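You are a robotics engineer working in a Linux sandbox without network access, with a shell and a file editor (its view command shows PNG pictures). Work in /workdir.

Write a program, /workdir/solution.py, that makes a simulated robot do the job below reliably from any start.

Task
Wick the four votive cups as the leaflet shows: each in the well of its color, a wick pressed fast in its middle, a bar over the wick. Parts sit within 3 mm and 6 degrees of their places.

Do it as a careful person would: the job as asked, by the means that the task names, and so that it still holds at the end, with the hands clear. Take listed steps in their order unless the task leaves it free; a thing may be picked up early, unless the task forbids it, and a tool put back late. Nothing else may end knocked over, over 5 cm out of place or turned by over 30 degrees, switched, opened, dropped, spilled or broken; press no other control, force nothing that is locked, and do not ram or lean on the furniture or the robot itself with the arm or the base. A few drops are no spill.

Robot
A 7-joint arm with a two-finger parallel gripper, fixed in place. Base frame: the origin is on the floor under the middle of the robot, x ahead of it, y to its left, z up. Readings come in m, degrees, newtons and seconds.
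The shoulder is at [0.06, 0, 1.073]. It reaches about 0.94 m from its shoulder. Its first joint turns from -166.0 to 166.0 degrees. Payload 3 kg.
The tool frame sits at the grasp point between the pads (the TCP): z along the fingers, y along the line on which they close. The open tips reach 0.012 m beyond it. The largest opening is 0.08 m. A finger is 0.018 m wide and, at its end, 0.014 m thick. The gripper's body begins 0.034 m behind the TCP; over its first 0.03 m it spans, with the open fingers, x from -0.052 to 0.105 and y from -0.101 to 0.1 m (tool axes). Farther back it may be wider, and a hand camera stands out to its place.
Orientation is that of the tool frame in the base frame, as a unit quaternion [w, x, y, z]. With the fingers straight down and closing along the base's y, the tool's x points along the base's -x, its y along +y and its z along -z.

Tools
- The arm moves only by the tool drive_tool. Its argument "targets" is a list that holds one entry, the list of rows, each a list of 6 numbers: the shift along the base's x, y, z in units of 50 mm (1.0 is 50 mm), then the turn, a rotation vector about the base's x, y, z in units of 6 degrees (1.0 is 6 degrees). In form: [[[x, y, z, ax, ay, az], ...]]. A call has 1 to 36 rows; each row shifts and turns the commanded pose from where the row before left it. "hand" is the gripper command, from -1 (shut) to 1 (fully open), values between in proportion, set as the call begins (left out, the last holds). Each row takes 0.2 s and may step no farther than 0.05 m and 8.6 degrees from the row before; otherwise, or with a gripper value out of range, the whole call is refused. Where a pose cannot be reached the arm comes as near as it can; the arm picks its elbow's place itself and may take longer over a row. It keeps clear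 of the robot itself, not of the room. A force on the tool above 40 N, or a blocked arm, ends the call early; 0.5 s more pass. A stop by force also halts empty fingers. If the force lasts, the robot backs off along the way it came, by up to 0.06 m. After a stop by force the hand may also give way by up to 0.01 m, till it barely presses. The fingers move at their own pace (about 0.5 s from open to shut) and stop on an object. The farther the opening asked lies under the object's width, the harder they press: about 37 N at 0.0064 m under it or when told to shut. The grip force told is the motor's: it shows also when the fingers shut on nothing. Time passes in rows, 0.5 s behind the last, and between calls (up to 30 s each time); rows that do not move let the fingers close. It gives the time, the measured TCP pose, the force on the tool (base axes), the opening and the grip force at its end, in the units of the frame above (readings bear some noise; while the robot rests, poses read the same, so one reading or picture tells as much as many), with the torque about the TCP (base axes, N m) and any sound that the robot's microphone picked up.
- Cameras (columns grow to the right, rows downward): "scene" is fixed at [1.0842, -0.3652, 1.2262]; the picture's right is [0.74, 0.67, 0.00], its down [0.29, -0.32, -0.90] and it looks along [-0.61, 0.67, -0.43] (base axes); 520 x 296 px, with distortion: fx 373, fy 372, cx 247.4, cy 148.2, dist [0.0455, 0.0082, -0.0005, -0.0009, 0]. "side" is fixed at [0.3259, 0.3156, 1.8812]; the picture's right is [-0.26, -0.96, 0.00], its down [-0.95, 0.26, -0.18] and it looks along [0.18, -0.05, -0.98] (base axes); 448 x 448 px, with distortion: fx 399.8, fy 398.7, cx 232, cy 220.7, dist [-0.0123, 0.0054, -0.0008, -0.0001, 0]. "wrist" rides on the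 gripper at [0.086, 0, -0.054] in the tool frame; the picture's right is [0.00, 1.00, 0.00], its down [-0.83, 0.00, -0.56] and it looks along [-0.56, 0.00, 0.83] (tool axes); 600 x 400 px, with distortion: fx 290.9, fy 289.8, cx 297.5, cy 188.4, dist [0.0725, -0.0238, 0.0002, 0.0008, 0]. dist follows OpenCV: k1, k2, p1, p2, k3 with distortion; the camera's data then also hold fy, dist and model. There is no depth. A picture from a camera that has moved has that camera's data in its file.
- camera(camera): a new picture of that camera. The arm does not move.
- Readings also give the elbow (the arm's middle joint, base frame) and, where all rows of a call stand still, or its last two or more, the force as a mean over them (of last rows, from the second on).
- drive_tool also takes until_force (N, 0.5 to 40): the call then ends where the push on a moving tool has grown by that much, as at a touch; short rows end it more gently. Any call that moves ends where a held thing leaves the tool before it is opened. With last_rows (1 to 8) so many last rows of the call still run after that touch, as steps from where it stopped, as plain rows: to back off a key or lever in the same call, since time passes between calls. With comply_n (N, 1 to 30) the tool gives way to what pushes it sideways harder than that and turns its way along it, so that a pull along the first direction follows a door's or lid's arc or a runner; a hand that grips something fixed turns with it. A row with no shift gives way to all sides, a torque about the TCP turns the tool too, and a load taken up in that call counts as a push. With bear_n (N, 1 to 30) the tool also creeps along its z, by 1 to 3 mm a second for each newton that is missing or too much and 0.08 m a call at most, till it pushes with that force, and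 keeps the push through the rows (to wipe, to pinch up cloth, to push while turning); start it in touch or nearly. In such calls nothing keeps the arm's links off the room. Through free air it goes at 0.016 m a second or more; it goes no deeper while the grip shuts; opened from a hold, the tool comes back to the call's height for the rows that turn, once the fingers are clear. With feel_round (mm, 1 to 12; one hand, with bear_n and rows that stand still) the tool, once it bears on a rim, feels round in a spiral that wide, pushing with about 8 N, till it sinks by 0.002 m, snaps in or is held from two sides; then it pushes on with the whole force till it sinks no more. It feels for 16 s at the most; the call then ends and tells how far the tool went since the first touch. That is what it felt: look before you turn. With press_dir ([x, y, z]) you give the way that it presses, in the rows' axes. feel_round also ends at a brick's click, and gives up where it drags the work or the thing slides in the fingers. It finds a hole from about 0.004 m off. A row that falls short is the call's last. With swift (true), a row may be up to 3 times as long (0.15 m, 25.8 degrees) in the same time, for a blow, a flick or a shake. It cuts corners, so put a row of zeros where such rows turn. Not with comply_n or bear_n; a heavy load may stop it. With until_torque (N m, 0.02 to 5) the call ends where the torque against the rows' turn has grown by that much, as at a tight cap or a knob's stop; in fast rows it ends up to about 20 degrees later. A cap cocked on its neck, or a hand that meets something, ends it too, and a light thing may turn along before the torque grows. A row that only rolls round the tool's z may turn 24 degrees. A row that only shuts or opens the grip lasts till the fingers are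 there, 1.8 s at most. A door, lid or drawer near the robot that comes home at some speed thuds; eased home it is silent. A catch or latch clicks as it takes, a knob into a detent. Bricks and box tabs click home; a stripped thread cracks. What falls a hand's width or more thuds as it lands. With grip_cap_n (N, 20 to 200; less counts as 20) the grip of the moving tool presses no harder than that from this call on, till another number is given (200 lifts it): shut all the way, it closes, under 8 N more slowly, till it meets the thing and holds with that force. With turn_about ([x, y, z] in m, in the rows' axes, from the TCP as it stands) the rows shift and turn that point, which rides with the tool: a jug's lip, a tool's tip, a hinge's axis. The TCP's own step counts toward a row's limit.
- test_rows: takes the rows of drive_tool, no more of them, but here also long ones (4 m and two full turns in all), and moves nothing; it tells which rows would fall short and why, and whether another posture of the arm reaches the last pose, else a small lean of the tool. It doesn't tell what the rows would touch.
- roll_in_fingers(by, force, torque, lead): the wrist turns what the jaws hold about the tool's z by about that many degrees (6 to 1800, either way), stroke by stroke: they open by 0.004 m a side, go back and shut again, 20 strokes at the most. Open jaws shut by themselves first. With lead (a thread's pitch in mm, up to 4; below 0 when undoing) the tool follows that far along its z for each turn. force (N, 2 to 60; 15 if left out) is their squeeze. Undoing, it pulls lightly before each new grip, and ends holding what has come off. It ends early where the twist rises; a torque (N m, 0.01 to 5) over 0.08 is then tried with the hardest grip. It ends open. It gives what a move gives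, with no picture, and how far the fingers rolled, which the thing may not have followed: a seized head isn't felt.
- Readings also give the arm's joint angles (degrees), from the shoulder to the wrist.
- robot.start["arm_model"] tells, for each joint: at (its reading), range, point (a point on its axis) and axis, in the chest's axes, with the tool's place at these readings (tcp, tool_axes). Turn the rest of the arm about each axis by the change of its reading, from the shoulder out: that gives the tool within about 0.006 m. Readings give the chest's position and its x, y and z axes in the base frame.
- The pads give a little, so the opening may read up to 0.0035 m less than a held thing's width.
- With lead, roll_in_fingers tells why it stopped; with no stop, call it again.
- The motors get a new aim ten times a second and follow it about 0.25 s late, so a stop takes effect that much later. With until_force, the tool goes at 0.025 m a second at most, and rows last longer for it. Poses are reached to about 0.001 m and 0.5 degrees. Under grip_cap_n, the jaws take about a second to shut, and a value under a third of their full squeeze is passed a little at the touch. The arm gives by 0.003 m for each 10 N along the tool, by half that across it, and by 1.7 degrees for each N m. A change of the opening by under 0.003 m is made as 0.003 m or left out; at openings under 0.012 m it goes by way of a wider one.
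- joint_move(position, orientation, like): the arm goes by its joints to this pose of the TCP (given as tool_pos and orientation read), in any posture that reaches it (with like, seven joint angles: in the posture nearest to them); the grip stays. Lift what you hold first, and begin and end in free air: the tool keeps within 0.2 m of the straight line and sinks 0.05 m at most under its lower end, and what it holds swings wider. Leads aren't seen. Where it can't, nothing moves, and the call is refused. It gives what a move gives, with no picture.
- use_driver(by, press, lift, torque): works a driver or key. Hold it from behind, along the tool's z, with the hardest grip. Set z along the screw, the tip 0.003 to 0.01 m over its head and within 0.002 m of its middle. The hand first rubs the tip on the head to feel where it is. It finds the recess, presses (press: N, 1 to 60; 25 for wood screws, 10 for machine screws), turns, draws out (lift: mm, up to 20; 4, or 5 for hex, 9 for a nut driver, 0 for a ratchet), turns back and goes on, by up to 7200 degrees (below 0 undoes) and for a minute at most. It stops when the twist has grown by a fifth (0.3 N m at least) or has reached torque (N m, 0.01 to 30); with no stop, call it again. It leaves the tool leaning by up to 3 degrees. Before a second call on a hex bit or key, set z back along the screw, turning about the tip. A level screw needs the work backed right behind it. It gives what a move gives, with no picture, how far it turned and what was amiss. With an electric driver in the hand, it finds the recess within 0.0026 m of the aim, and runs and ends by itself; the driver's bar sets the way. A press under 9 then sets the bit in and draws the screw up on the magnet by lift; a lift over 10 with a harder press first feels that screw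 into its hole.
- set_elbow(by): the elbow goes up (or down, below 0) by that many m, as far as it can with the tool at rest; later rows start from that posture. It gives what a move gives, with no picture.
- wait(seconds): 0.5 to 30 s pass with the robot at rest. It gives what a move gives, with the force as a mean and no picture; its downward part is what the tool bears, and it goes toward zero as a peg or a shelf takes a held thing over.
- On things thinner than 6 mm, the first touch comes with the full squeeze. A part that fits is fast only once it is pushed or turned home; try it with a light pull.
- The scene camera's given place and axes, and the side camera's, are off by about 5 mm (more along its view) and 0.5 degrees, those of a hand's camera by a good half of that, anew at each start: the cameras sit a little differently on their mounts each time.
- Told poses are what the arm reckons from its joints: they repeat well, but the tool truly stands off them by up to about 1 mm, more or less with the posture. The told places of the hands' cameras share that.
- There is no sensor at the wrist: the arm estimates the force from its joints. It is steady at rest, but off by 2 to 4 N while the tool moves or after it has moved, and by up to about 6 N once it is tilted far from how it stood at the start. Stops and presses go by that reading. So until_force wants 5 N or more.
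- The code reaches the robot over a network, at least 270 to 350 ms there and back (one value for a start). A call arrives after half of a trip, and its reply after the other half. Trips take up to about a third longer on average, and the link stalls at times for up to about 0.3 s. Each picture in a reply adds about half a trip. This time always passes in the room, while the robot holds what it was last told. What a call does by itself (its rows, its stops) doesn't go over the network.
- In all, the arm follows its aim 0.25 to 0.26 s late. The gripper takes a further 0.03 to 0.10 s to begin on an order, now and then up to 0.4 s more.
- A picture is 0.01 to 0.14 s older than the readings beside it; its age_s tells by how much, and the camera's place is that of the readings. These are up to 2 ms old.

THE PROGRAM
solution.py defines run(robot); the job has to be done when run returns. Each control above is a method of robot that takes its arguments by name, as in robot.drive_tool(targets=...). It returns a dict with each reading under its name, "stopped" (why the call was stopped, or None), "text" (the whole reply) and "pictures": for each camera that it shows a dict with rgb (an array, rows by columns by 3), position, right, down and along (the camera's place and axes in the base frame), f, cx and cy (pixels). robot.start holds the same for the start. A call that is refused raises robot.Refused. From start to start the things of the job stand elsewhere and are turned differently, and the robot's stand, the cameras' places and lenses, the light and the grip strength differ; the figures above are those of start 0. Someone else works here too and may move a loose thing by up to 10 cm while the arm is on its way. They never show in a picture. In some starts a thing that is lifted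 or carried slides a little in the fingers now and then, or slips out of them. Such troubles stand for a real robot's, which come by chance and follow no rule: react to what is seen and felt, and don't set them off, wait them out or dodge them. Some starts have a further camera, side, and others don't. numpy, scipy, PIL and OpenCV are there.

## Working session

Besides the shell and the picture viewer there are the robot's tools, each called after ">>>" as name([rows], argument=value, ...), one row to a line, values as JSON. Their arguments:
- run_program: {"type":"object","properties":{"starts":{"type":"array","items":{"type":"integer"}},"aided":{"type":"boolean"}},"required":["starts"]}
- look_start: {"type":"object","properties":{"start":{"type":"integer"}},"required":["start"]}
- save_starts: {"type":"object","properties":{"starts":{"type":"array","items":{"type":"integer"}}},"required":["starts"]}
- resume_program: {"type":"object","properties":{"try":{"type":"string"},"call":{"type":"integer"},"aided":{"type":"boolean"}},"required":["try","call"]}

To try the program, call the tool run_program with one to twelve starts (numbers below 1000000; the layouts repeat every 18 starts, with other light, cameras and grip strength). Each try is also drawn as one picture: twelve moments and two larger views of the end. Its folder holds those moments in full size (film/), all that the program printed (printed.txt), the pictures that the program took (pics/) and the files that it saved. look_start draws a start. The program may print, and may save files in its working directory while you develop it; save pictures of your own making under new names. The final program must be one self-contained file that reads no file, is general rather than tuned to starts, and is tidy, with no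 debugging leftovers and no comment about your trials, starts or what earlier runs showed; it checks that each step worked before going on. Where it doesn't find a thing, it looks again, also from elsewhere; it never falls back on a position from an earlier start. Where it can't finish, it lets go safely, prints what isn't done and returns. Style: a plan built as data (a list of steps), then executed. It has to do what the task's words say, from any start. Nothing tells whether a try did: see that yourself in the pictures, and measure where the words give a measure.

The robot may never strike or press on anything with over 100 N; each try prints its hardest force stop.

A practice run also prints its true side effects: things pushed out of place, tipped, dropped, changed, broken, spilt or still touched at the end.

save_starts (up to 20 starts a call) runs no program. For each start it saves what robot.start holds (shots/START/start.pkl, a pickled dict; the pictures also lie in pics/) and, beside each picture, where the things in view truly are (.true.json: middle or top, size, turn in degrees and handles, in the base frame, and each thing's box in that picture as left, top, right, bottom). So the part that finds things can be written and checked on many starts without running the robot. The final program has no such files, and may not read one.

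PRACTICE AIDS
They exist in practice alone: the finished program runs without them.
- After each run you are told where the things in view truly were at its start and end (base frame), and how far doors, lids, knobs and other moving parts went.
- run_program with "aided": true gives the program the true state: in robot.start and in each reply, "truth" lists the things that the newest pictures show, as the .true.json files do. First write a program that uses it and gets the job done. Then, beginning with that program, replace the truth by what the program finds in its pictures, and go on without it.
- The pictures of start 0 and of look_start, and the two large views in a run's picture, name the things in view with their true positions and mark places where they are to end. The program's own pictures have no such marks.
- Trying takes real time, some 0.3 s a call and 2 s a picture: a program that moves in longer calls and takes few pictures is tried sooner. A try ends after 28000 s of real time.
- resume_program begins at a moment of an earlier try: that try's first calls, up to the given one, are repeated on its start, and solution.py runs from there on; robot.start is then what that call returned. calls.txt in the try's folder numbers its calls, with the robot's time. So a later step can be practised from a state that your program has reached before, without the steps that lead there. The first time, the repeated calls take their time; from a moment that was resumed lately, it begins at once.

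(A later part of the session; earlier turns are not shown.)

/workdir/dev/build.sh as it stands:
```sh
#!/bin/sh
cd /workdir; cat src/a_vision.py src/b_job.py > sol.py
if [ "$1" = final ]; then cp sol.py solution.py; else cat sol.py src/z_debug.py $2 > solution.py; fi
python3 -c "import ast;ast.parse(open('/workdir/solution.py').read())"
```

```bash
cd /workdir && sh dev/build.sh final && cat runs/066_start364/calls.txt | sed -n 60,140p | cut -c1-170; sed -n 330,830p src/b_job.py
```

```text
60 117.7 s camera
61 119.5 s drive_tool
62 119.8 s camera
63 121.8 s drive_tool
64 122.2 s camera
65 124.0 s drive_tool
66 124.3 s camera
67 126.2 s drive_tool
68 129.5 s drive_tool
69 129.8 s camera
70 132.0 s drive_tool
71 132.3 s camera
72 132.8 s camera
73 135.2 s drive_tool
74 139.1 s drive_tool
75 142.1 s drive_tool
76 143.7 s drive_tool
77 146.1 s drive_tool
78 148.6 s drive_tool
79 148.9 s camera
80 150.7 s drive_tool
81 151.0 s camera
82 153.0 s drive_tool
83 153.4 s camera
84 155.2 s drive_tool
85 157.6 s drive_tool
86 157.9 s camera
87 159.9 s drive_tool
88 160.3 s camera
89 162.2 s drive_tool
90 162.6 s camera
91 166.3 s drive_tool
92 166.6 s camera
93 170.5 s drive_tool
94 170.8 s camera
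95 172.2 s drive_tool
96 175.6 s drive_tool
97 176.0 s camera
98 177.8 s drive_tool
99 179.2 s drive_tool
100 183.8 s drive_tool
101 186.5 s drive_tool
102 186.8 s camera
103 187.4 s camera
104 188.9 s drive_tool
105 189.2 s camera
106 191.4 s drive_tool
107 193.4 s drive_tool
108 195.1 s drive_tool
109 197.1 s drive_tool
110 199.3 s drive_tool
111 199.7 s camera
112 201.5 s drive_tool
113 201.8 s camera
114 204.0 s drive_tool
115 204.3 s camera
116 206.1 s drive_tool
117 206.4 s camera
118 208.4 s drive_tool
119 211.4 s drive_tool
120 211.8 s camera
121 214.0 s drive_tool
122 214.3 s camera
123 214.8 s camera
124 216.2 s drive_tool
125 216.6 s camera
126 217.9 s drive_tool
127 218.3 s camera
128 220.1 s drive_tool
129 221.5 s drive_tool
130 222.9 s drive_tool
131 225.2 s drive_tool
132 225.5 s camera
133 227.3 s drive_tool
134 229.3 s drive_tool
135 230.8 s drive_tool
136 231.1 s camera
137 233.1 s drive_tool
138 233.4 s camera
        stance = grip.stance(part)
        gap = way_gap(stance, grip.opening, part, obstacles)
        cost = effort(grip) + 6000 * max(EASY_GAP - gap, 0) + 200 * max(0.03 - gap, 0)
        cost += 200 * sum(alike(stance, other) for other in shunned)
        if gap >= LEAST_GAP and cost < best[1]:
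            best = grip, cost
    return best


# ------------------------------------------------------------------------------------------------------------- the job

STANDING = {"cup": [0.003, 0.003, 0.0005, 0, 0.3, 0.3],
            "wick": [0.003, 0.003, 0.0003, 0, 0.5, 0.5],
            "bar": [0.003, 0.003, 0.0003, 3, 0, 0],
            "plate": [0.003, 0.003, 0.0003, 1, 0, 0]}
FREE = [0.003, 0.003, 0.003, 3, 2, 2]
SEATED = {"cup": [0.003, 0.003, 0.001, 0, 1, 1], "bar": [0.003, 0.003, 0.001, 3, 1, 1]}
ASKEW = {"cup": [(0, 0)], "bar": [(0, -6), (0, 6)] + [(twist, 0) for twist in range(-40, 41, 4)]}
HELD = {"cup": ("held cup", [0.003, 0.003, 0.003, 0, 2, 2], [(0.003, 0.001, 0.007)], (0,)),
        "wick": ("wick", [0.0007, 0.001, 0.005, 0, 0.5, 0.5], [(0.001, 0.001, 0.012)], (0,)),
        "bar": ("bar", FREE, [(0.004, 0.001, 0.005), (0, 0, 0)], (0, -2.5, 2.5))}
GOOD_FIT, HELD_FIT, SEATED_FIT = 0.4, {"cup": 0.55, "wick": 0.4, "bar": 0.55}, {"cup": 0.4, "bar": 0.7}
RELEASE = {"cup": 0.066, "wick": 0.016, "bar": 0.023}
WICK_TIP = IN_PLACE["wick"] + WICK_HEIGHT
IN_FUNNEL, MOST_SWING = 0.0015, 6
# The arm moves in steps of a millimetre, so it cannot always come nearer to an aim than the last of these.
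NEAR_ENOUGH = np.array([0.45, 0.5, 0.5, 0.55, 0.6, 0.6, 0.65, 0.65, 0.68, 0.7, 0.7, 0.72, 0.75, 0.8, 0.9]) / 1000
# Millimetres of press, for each new hold on a wick. A deeper press tends to peel the sticker, so it comes last.
PRESSES = [(1, 1)] * 4 + [(1, 2)]
PULL_HEIGHT, PINCH_HEIGHT = 4, 0.008


def twin_of(seen, parts):
    return next((part for part in parts if part.kind == seen.kind and apart(part.middle, seen.middle) < 0.014), None)


class Job:
    def __init__(self, robot):
        self.arm = Arm(robot)
        self.mount, self.cast = np.zeros(6), np.zeros(3)
        self.plate = self.leaflet = None
        self.slots, self.loose, self.table_marks = {}, [], None
        self.placed, self.proven, self.wick_offsets = {colour: {} for colour in COLOURS}, set(), {}
        self.held = self.held_grip = None
        self.upset, self.clues, self.dismissed, self.shunned = False, {}, [], []

    # Knowing where things are

    def look(self):
        return View(self.arm.picture(), self.mount, self.arm.opening, self.cast)

    def look_from(self, stance):
        self.travel(stance)
        return self.look()

    def overview(self, angle):
        return self.look_from(stance_at(around(0.56, angle, 1.06), angle, -22))

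    def views_from(self, stances):
        """The views from those of the stances that the arm gets to."""
        for stance in stances:
            with contextlib.suppress(Setback):
                yield self.look_from(stance)

    def fixtures(self):
        """The plate, the leaflet and whatever is in place on the plate."""
        return [part for part in (self.plate, self.leaflet) if part] + \
               [part for parts in self.placed.values() for part in parts.values()]

    def obstacles(self, but=None):
        """Points on all known things but this part and what it rests on."""
        points = np.concatenate([part.surface() for part in self.fixtures() + self.loose
                                 if but is None or part is self.plate or apart(part.middle, but.middle) > 0.01])
        return points if but is None else points[points[:, 2] > but.floor + 0.001]

    def on_plate(self, place, margin=0.0):
        local = (place - self.plate.pose[:3]) @ axes_of(self.plate.pose)
        return bool(np.all(np.abs(local[:2]) < np.array([PLATE_LENGTH, PLATE_WIDTH]) / 2 + margin))

    def well(self, colour):
        return carry([self.slots[colour], WELL_ASIDE, 0], self.plate.pose)

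    def seat(self, kind, colour):
        """The pose that a part is to have at this well."""
        return pose_at(self.well(colour), IN_PLACE[kind], (self.plate.pose[3] + 90) * (kind == "bar"))

    def sits(self, kind, colour, pose):
        off = pose - self.seat(kind, colour)
        off[3] = wrap(off[3], 0, 180) * (kind == "bar")
        return bool(np.all(np.abs(off) < [0.0025, 0.0025, 0.003, 5.3, 3, 3]))

    def vacant(self, kind, colour):
        """The wells at which such a part is still wanted."""
        return [name for name in ([colour] if colour else COLOURS) if kind not in self.placed[name]]

    def lose(self, kind, place):
        """Note that such a part has got out of hand about there; it may have knocked wicks loose."""
        self.upset, self.clues[kind], self.dismissed = True, place, []
        self.proven -= {("wick", colour) for colour in COLOURS if apart(self.well(colour), place) < 0.06}

    def still_loose(self, kind, colour=None):
        """How many parts of this kind should lie about."""
        return len(self.vacant(kind, colour)) - bool(self.held and (self.held.kind, self.held.colour) == (kind, colour))

    def known(self, kind, colour=None):
        """The loose parts of this kind, the surest first."""
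        return sorted((part for part in self.loose if (part.kind, part.colour) == (kind, colour)),
                      key=lambda part: (part.misses, -part.score))

    def missing(self):
        wanted = [("cup", colour) for colour in COLOURS] + [("wick", None), ("bar", None)]
        return [key for key in wanted
                if sum(not part.misses and part.score > 0.75 for part in self.known(*key)) < self.still_loose(*key)]

    def take_stock(self, view):
        """Bring the list of parts that stand on the table up to date with what the view shows."""
        standing = [part for part in self.loose if part.standing]
        view = view.without(*[part.surface() for part in self.loose if not part.standing])
        off_plate = view.without(*[part.surface() for part in self.fixtures()])
        cups = [cup for cup in find_cups(view) if not self.on_plate(cup.middle, 0.02)]
        on_wood = off_plate.without(*[cup.surface() for cup in cups])
        sightings = cups + [part for part in find_wicks(view) + find_bars(view) if on_wood.shows(part.pose[:3])[0]]
        for part in standing:
            part.misses += bool((off_plate if part.kind == "cup" else on_wood).shows(part.surface()).all())
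        for seen in sightings:
            seen.seen_from = float(np.linalg.norm(seen.pose[:3] - view.place))
            seen.doubtful, twin = self.upset, twin_of(seen, self.loose)
            if not twin and not twin_of(seen, self.dismissed):
                self.loose.append(seen)
            elif twin in standing:
                if seen.seen_from < twin.seen_from or apart(twin.pose, seen.pose) > 0.005:
                    seen.pose[3] = wrap(seen.pose[3], twin.pose[3], 180)
                    twin.pose, twin.seen_from = seen.pose, seen.seen_from
                if seen.score > twin.score:
                    twin.score, twin.colour = seen.score, seen.colour
                twin.misses = 0
        for key in {(part.kind, part.colour) for part in self.loose}:
            surplus = self.known(*key)[self.still_loose(*key):]
            self.loose = [part for part in self.loose if not (part in surplus and part.misses)]

    def close_stances(self, place, distance):
        """Three stances round a place, from which it is seen at about that distance."""
        obstacles = self.obstacles()
        for more, tilt, twist in itertools.product((0, 0.04, 0.09), (-22, -10, 0, 15), (0, -45, 45, -90, 90)):
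            heading = azimuth(place) + twist
            middle = facing(place[:3] + 0.025 * unit(heading), distance + more, heading, tilt)
            stances = [middle + np.r_[0.05 * unit(heading + side), 0, 0] for side in (0, 120, 240)]
            if all(reachable(stance) and clearance(stance, 0.08, obstacles) > 0.025 for stance in stances):
                return stances
        return []

    def examine(self, part):
        """Look closely from three sides at a doubtful part. Note how it truly rests, or else dismiss it."""
        views = list(self.views_from(self.close_stances(part.middle, 0.24)))
        self.loose = [other for other in self.loose if other is not part]
        if views:
            strips = [seen for seen in find_strips(views[0], part.kind, part.colour)
                      if apart(seen.middle, part.middle) < 0.03]
            floors = FLOORS[part.kind][:1 + self.on_plate(part.middle, 0.04) + self.on_plate(part.middle)]
            pose, quality = recognise(part.kind, views, [part] + strips[:1], floors)
            seen = Part(part.kind, pose, 0.9, part.colour)
            sure = quality > (SURE_FIT_ON_PLATE if self.on_plate(seen.middle) else SURE_FIT[seen.kind])
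            if sure and not twin_of(seen, self.fixtures()) and seen.colour in (None, cup_colour(views, pose)):
                self.loose = [other for other in self.loose if not twin_of(seen, [other])]
                for colour in self.vacant(seen.kind, seen.colour):
                    if self.sits(seen.kind, colour, pose):
                        self.placed[colour][seen.kind] = seen
                        raise Setback(f"the {seen.kind} has turned up in its place at the {colour} well")
                self.loose.append(seen)
                return
        self.dismissed.append(part)

    def clear_doubts(self, key):
        for part in self.known(*key):
            if part.doubtful and part.score > 0.75 and part in self.loose:
                self.examine(part)

    def look_for_fallen(self, view, key, near):
        """Examine the likeliest places in the view at which such a part may have come to lie."""
        def promise(seen):
            return seen.score - apart(seen.middle, near) / (1.5 if seen.kind == "cup" else 0.6)

        sure = [part for part in self.fixtures() + self.loose if part.score > 0.75 and not part.misses]
        view = view.without(*[part.surface() for part in sure if part is not self.plate])
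        strips = [seen for seen in find_strips(view, *key)
                  if promise(seen) > 0.15 and not twin_of(seen, self.dismissed)]
        landed = [cup for cup in find_cups(view, PLATE_TOP) if cup.colour == key[1] and self.on_plate(cup.middle)]
        landed += [Part(key[0], self.seat(key[0], colour), colour=key[1]) for colour in self.vacant(*key)
                   if apart(self.well(colour), near) < 0.07]
        landed = [seen for seen in landed if not twin_of(seen, self.dismissed + self.loose)]
        for seen in landed + sorted(strips, key=promise, reverse=True)[:3]:
            if key in self.missing():
                self.examine(seen)

    def search(self, keys, near):
        """Look from more and more places, beginning near there, till none of these parts is missing."""
        angles = azimuth(self.plate.pose) + np.arange(-60, 61, 15)
        stances = [stance_at(around(radius, angle, z), angle, tilt) for angle in angles[np.abs(angles) < 135]
                   for radius, z, tilt in ((0.52, 1.05, -22), (0.64, 1.0, -8))]
        stances = [stance for stance in stances if clearance(stance, 0.08, self.leaflet.surface()) > 0.04]
        stances.sort(key=lambda stance: apart(stance, near))
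        if self.upset:
            stances = self.close_stances(pose_at(near, TABLE), 0.3)[:2] + stances
        for view in self.views_from(stances):
            self.take_stock(view)
            for key in keys if self.upset else ():
                self.clear_doubts(key)
                if key in self.missing():
                    self.look_for_fallen(view, key, near)
            if not set(keys).intersection(self.missing()):
                return
        self.upset, self.dismissed = True, []

    def track_plate(self, view):
        """Measure the plate anew in this view, and move what stands on it along. Tells whether it was there."""
        view = view.without(*[part.surface() for parts in self.placed.values() for part in parts.values()])
        pose, quality = measure("plate", view, self.plate.pose, STANDING["plate"])
        if quality > 0.6:
            self.move_plate(pose)
        return quality > 0.6

    def move_plate(self, pose):
        for parts in self.placed.values():
            for part in parts.values():
                part.pose[:2] = carry((part.pose[:3] - self.plate.pose[:3]) @ axes_of(self.plate.pose), pose)[:2]
                part.pose[3] += wrap(pose[3] - self.plate.pose[3])
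        self.plate.pose = pose

    def find_plate_again(self):
        middle = azimuth(self.plate.pose)
        for angle in middle + np.array([0, -15, 15, -30, 30]):
            view = self.overview(angle)
            pose, score = find_plate(view)
            if score > 0.3:
                self.move_plate(measure("plate", view, pose, STANDING["plate"])[0])
                return
        raise Setback("the plate is not to be seen")

    # Getting about

    def route(self, goal):
        """Stances that lead to the goal: up, across by a way that clears the leaflet, and down."""
        start, step = self.arm.stance, 0.022 if self.held else 0.045
        ends = raised(start, CRUISE), raised(goal, CRUISE)
        for radius in (None, 0.68, 0.62, 0.54, 0.46):
            inner = [stance_at(around(min(radius, apart(end, SHOULDER)), azimuth(end), end[2]), end[3])
                     for end in ends if radius]
            way = [ends[0], *inner, ends[1]]
            across = np.array([ends[0]] + [stance for a, b in zip(way, way[1:]) for stance in sweep(a, b, step)])
            if self.ready():
                across[:, 2] = self.carrying_heights(across, start[2], goal[2])
            gaps = [clearance(stance, 0.08, self.leaflet.surface()) if self.leaflet else 1 for stance in across]
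            if min(gaps) > min(0.035, gaps[0] - 0.002, gaps[-1] - 0.002) and all(map(reachable, across[2:-1])):
                break
        return sweep(start, across[0], 0.65 * step) + list(across[1:]) + sweep(across[-1], goal, 0.55 * step)

    def carrying_heights(self, way, first, last):
        """Heights along the way at which the held part just clears all things, so that it could not fall far."""
        load = (carry(SURFACES[self.held.kind], self.held_pose()) - self.arm.place) @ self.arm.axes
        obstacles = self.obstacles()
        needed = [least_height(stance, self.arm.opening, load, obstacles) for stance in way]
        needed = np.clip(needed, min(first, last), CRUISE)
        needed[[0, -1]] = np.maximum(needed[[0, -1]], [first, last])
        steps = np.arange(len(way))
        return (needed - 0.015 * np.maximum(np.abs(steps - steps[:, None]) - 1, 0)).max(1)

    def travel(self, goal, opening=None):
        if self.arm.contorted and not self.held:
            self.arm.regroup()
        for _ in range(2):
            arrived = self.arm.follow(self.route(goal), opening)
            self.check_hold()
            if arrived:
                return
            self.arm.regroup()
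        self.shunned.append(goal)
        raise Setback("the arm does not get where it should")

    def ready(self):
        """Whether a part is held in such a way that it can be placed."""
        return bool(self.held and self.held_grip.apt and not self.held_grip.tipping)

    def check_hold(self):
        if self.held and self.arm.opening < self.held_grip.width / 4:
            kind, self.held = self.held.kind, None
            self.lose(kind, self.arm.place)
            raise Setback(f"the {kind} slipped out of the fingers")

    def held_pose(self):
        """Where the held part is if it has not slid."""
        stance = self.arm.stance
        yaw = stance[3] if self.held.kind == "bar" else 0
        return pose_at(stance, stance[2] - GRIP_HEIGHT[self.held.kind], yaw)

    def hidden(self):
        """The body that blocks the camera's sight, if one is held."""
        return [carry(SURFACES[self.held.kind] * 1.15, self.held_pose())] if self.held else []

    # Fetching a part

    def choose(self, kind, colour):
        """The part to take next, and the grip for it. One that lies on the plate is in the way and comes first."""
        def trouble(option):
            part, _, cost = option
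            return cost + 200 * (part.misses + max(0.8 - part.score, 0)) - 500 * self.on_plate(part.middle)

        key = kind, colour
        self.clear_doubts(key)
        if key in self.missing():
            places = [part.pose for part in self.known(*key) if part.misses] + [self.arm.place]
            self.search([key], self.clues.get(kind, places[0]))
        if key not in self.missing():
            self.clues.pop(kind, None)
        options = [(part, *best_grip(part, self.obstacles(part), self.shunned))
                   for part in self.known(*key)[:self.still_loose(*key)]]
        options = [option for option in options if option[1]]
        if not options:
            for part in self.known(*key):
                part.doubtful = True
            raise Setback(f"there is no {kind} that the hand can get at")
        return min(options, key=trouble)[:2]

    def confirm(self, part, view):
        """Measure a loose part closely. Tells whether it is still where it was."""
        in_front = [other.surface() for other in self.fixtures() + self.loose if other is not part
                    and other.kind == "cup" and apart(other.pose, view.place) < apart(part.pose, view.place) - 0.01]
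        spread = FALLEN if part.lean else STANDING[part.kind]
        pose, quality = measure(part.kind, view.without(*in_front), part.pose, spread)
        if quality > GOOD_FIT:
            part.pose[[0, 1, 3]], part.seen_from = pose[[0, 1, 3]], float(np.linalg.norm(pose[:3] - view.place))
        return quality > GOOD_FIT

    def approach(self, part, grip):
        """Bring the open fingers round the part, looking on the way. Tells whether it is between them."""
        self.travel(backed_off(grip.stance(part), LOOK_DISTANCE), grip.opening)
        view = self.look()
        self.take_stock(view)
        if part not in self.loose:
            return False
        if not self.confirm(part, view):
            part.misses, part.doubtful = part.misses + 1, self.upset
            if part.misses > 3:
                self.loose.remove(part)
            return False
        part.misses, part.score = 0, max(part.score, 0.8)
        if part.doubtful or way_gap(grip.stance(part), grip.opening, part, self.obstacles(part)) < LEAST_GAP:
            return False
        free = self.arm.follow(sweep(self.arm.stance, backed_off(grip.stance(part), LAST_LOOK_DISTANCE), 0.015))
        if free and self.confirm(part, self.look()):
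            self.arm.shift(level(backed_off(grip.stance(part), LAST_LOOK_DISTANCE)[:3] - self.arm.place))
            free = self.arm.ease(grip.stance(part)[:3] - self.arm.place)
            leeway = 0.0025 if part.standing and grip.apt else 0.006
            if free and self.confirm(part, self.look()) and apart(grip.stance(part), self.arm.place) < leeway:
                return True
        if not free:
            self.shunned.append(grip.stance(part))
        part.doubtful = not part.standing
        self.back_away(grip.stance(part))
        return False

    def back_away(self, stance):
        fingers = tool_axes(stance)[:, 2]
        self.arm.shift(((stance[:3] - self.arm.place) @ fingers - LOOK_DISTANCE) * fingers, 0.015)

    def pick_up(self, part, grip):
        """Close on the part and lift it. Tells whether it is held."""
        self.arm.grip(0)
        if not grip.width / 4 < self.arm.opening < grip.width + 0.003:
            self.arm.grip(grip.opening)
            self.back_away(grip.stance(part))
            return False
        self.loose.remove(part)
        self.held, self.held_grip = part, grip
        self.arm.shift(0.02 * UP, 0.007, rest=0)
        self.check_hold()
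        return True

    def free_spot(self):
        """The stance that sets the held part down where it is easy to take again, and the part as it rests there."""
        part, grip, obstacles = self.held, self.held_grip, self.obstacles()
        table = Delaunay(np.r_[self.table_marks, self.plate.surface()][:, :2])
        spots = np.array([around(radius, angle, 0)
                          for radius in np.arange(0.45, 0.73, 0.03) for angle in range(-30, 131, 3)])
        spots = [spot for spot in spots[table.find_simplex(spots[:, :2]) >= 0]
                 if np.linalg.norm(obstacles[:, :2] - spot[:2], axis=1).min() > 0.06]
        efforts = [apart(spot, part.pose) + 3 * min(apart(spot, mark) for mark in self.table_marks) for spot in spots]
        choices = sorted(itertools.product(range(len(spots)), range(-150, 181, 30)),
                         key=lambda choice: efforts[choice[0]] + abs(choice[1]) / 300)
        for (margin, sideways), (number, twist) in itertools.product(((0.03, 22), (EASY_GAP, 90)), choices):
            spot = spots[number]
            stance, laid = grip.release(part, spot, part.pose[3] + azimuth(spot) - azimuth(part.pose) + twist)
            if abs(stance[4] * unit(stance[3] - azimuth(spot))[1]) > sideways:  # that would swing the elbow far out
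                continue
            stance[2] += max(LEAST_GAP + 0.001 - headroom(stance), 0)
            unhindered = min(margin, clearance(stance, None, laid.surface()) - 0.001)
            if way_gap(stance, grip.opening, laid, obstacles) >= max(unhindered, LEAST_GAP) \
                    and not any(alike(stance, other) for other in self.shunned) \
                    and best_grip(laid, obstacles, apt_only=True)[1] < (90 if laid.lean else 6):
                return stance, laid
        return grip.stance(part), part

    def set_down(self):
        """Put the held part on a free place of the table, or else back where it was, and leave it there."""
        stance, laid = self.free_spot()
        self.travel(raised(stance, stance[2] + 0.03))
        self.arm.ease(stance[:3] + 0.001 * UP - self.arm.place)
        self.held = None
        self.arm.grip(self.held_grip.opening)
        self.back_away(stance)
        self.loose.append(laid)

    def fetch(self, kind, colour=None):
        """End up holding such a part, ready to be placed."""
        for _ in range(12):
            if self.ready() and (self.held.kind, self.held.colour) == (kind, colour):
                return
            if self.held:
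                self.set_down()
            part, grip = self.choose(kind, colour)
            if self.approach(part, grip):
                self.pick_up(part, grip)
        raise Setback(f"no {kind} could be picked up")

    # Working over a well

    def station(self, colour, z):
        """The hand's stance over a well, with its fingers closing along the plate."""
        well = self.well(colour)
        stances = [stance_at([*well[:2], 0.815], heading_at(well, self.plate.pose[3] + side)) for side in (-90, 90)]
        best = min(stances, key=lambda stance: abs(stance[3] - azimuth(well)) + 1000 * (not reachable(stance))
                   + 10000 * max(0.025 - clearance(stance, 0.03, self.leaflet.surface()), 0))
        return raised(best, z)

    def bring(self, colour, z):
        """Carry the held part to its well from beside the plate, not over the other cups."""
        across = unit(self.plate.pose[3] + 90)
        side = np.sign((self.arm.place - self.plate.pose[:3]) @ across)
        beside = self.station(colour, z) + np.r_[(0.1 * side - WELL_ASIDE) * across, 0, 0]
        if apart(self.arm.place, self.well(colour)) > 0.12 and reachable(beside) \
                and clearance(beside, 0.03, self.leaflet.surface()) > 0.035:
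            self.travel(beside)
        self.hover(colour, z)

    def hover(self, colour, z):
        """Go over a well and make sure of the plate; gives the view from there."""
        for _ in range(3):
            view = self.look_from(self.station(colour, z))
            if not self.track_plate(view.without(*self.hidden())):
                self.find_plate_again()
            elif apart(self.well(colour), self.arm.place) < 0.004:
                return view
        raise Setback("the plate does not stay put")

    def measure_held(self, view):
        """Where the held part truly is; it may have slid or swung in the fingers."""
        kind = self.held.kind
        shape, spread, searches, leans = HELD[kind]
        guesses = [self.held_pose() + [0, 0, 0, 0, 0, lean] for lean in leans]
        found = [measure(shape, view, guesses, spread, search) for search in searches]
        pose, quality = max(found, key=lambda pair: pair[1] - 0.15 * (apart(pair[0], self.arm.place) > 0.0035))
        swing = wick_swing(view, self.arm.stance) if kind == "wick" else 0
        if quality < HELD_FIT[kind] or abs(swing) > MOST_SWING:
            self.held_grip = replace(self.held_grip, tilt=swing, apt=False)
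            self.arm.rise(CRUISE)
            self.check_hold()
            self.set_down()
            raise Setback(f"the {kind} does not sit right in the fingers")
        return pose

    def without_bar(self, colour, view):
        return view.without(*[part.surface() for part in self.placed[colour].values() if part.kind == "bar"])

    def measure_rim(self, colour, view):
        pose, quality = measure("rim", self.without_bar(colour, view), self.seat("cup", colour), STANDING["cup"],
                                (0.003, 0.003, 0))
        if quality < GOOD_FIT:
            self.proven -= {("cup", colour), ("wick", colour)}
            raise Setback(f"the {colour} cup does not show in its well")
        return pose

    def close_in(self, miss, tolerance):
        """Shift by a level miss unless it is within the tolerance. Tells whether it was."""
        if np.linalg.norm(level(miss)) >= tolerance:
            self.arm.shift(level(miss) * (0.8 if np.linalg.norm(level(miss)) < 0.0015 else 1), 0.004)
        return np.linalg.norm(level(miss)) < tolerance

    def line_up(self, miss_in, slack=0.0):
        """Get the held part upright and over its aim; miss_in(view, held pose) tells what is left to go."""
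        for tolerance in NEAR_ENOUGH + slack:
            view = self.look()
            pose = self.measure_held(view)
            righting = np.degrees(np.cross(axes_of(pose)[:, 2], UP))
            if self.held.kind != "wick" and np.linalg.norm(righting) > 1.3:
                self.arm.drive([(np.zeros(3), righting)])
            elif self.close_in(miss_in(view.without(carry(SURFACES[self.held.kind], pose)), pose), tolerance):
                break
        return pose

    def let_go(self, colour):
        part, self.held = self.held, None
        self.arm.grip(RELEASE[part.kind])
```

View /workdir/runs/066_start364/film.png

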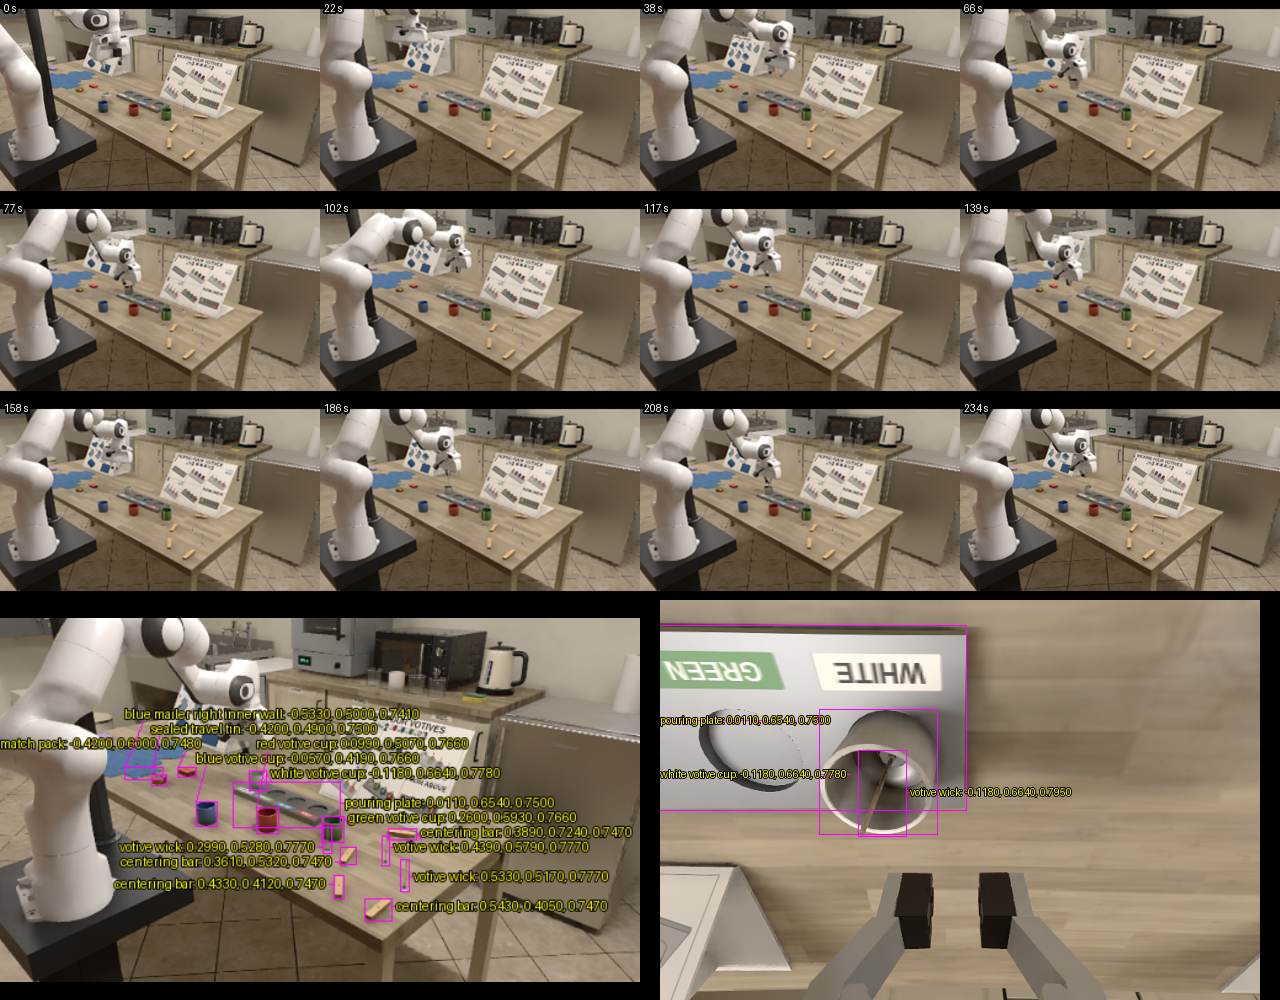

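```bash
cd /workdir && cmp solution.py dev/final_v16.py && echo clean && grep -n "truth\|open(\|pickle\|imwrite" solution.py
```

```text
clean
```

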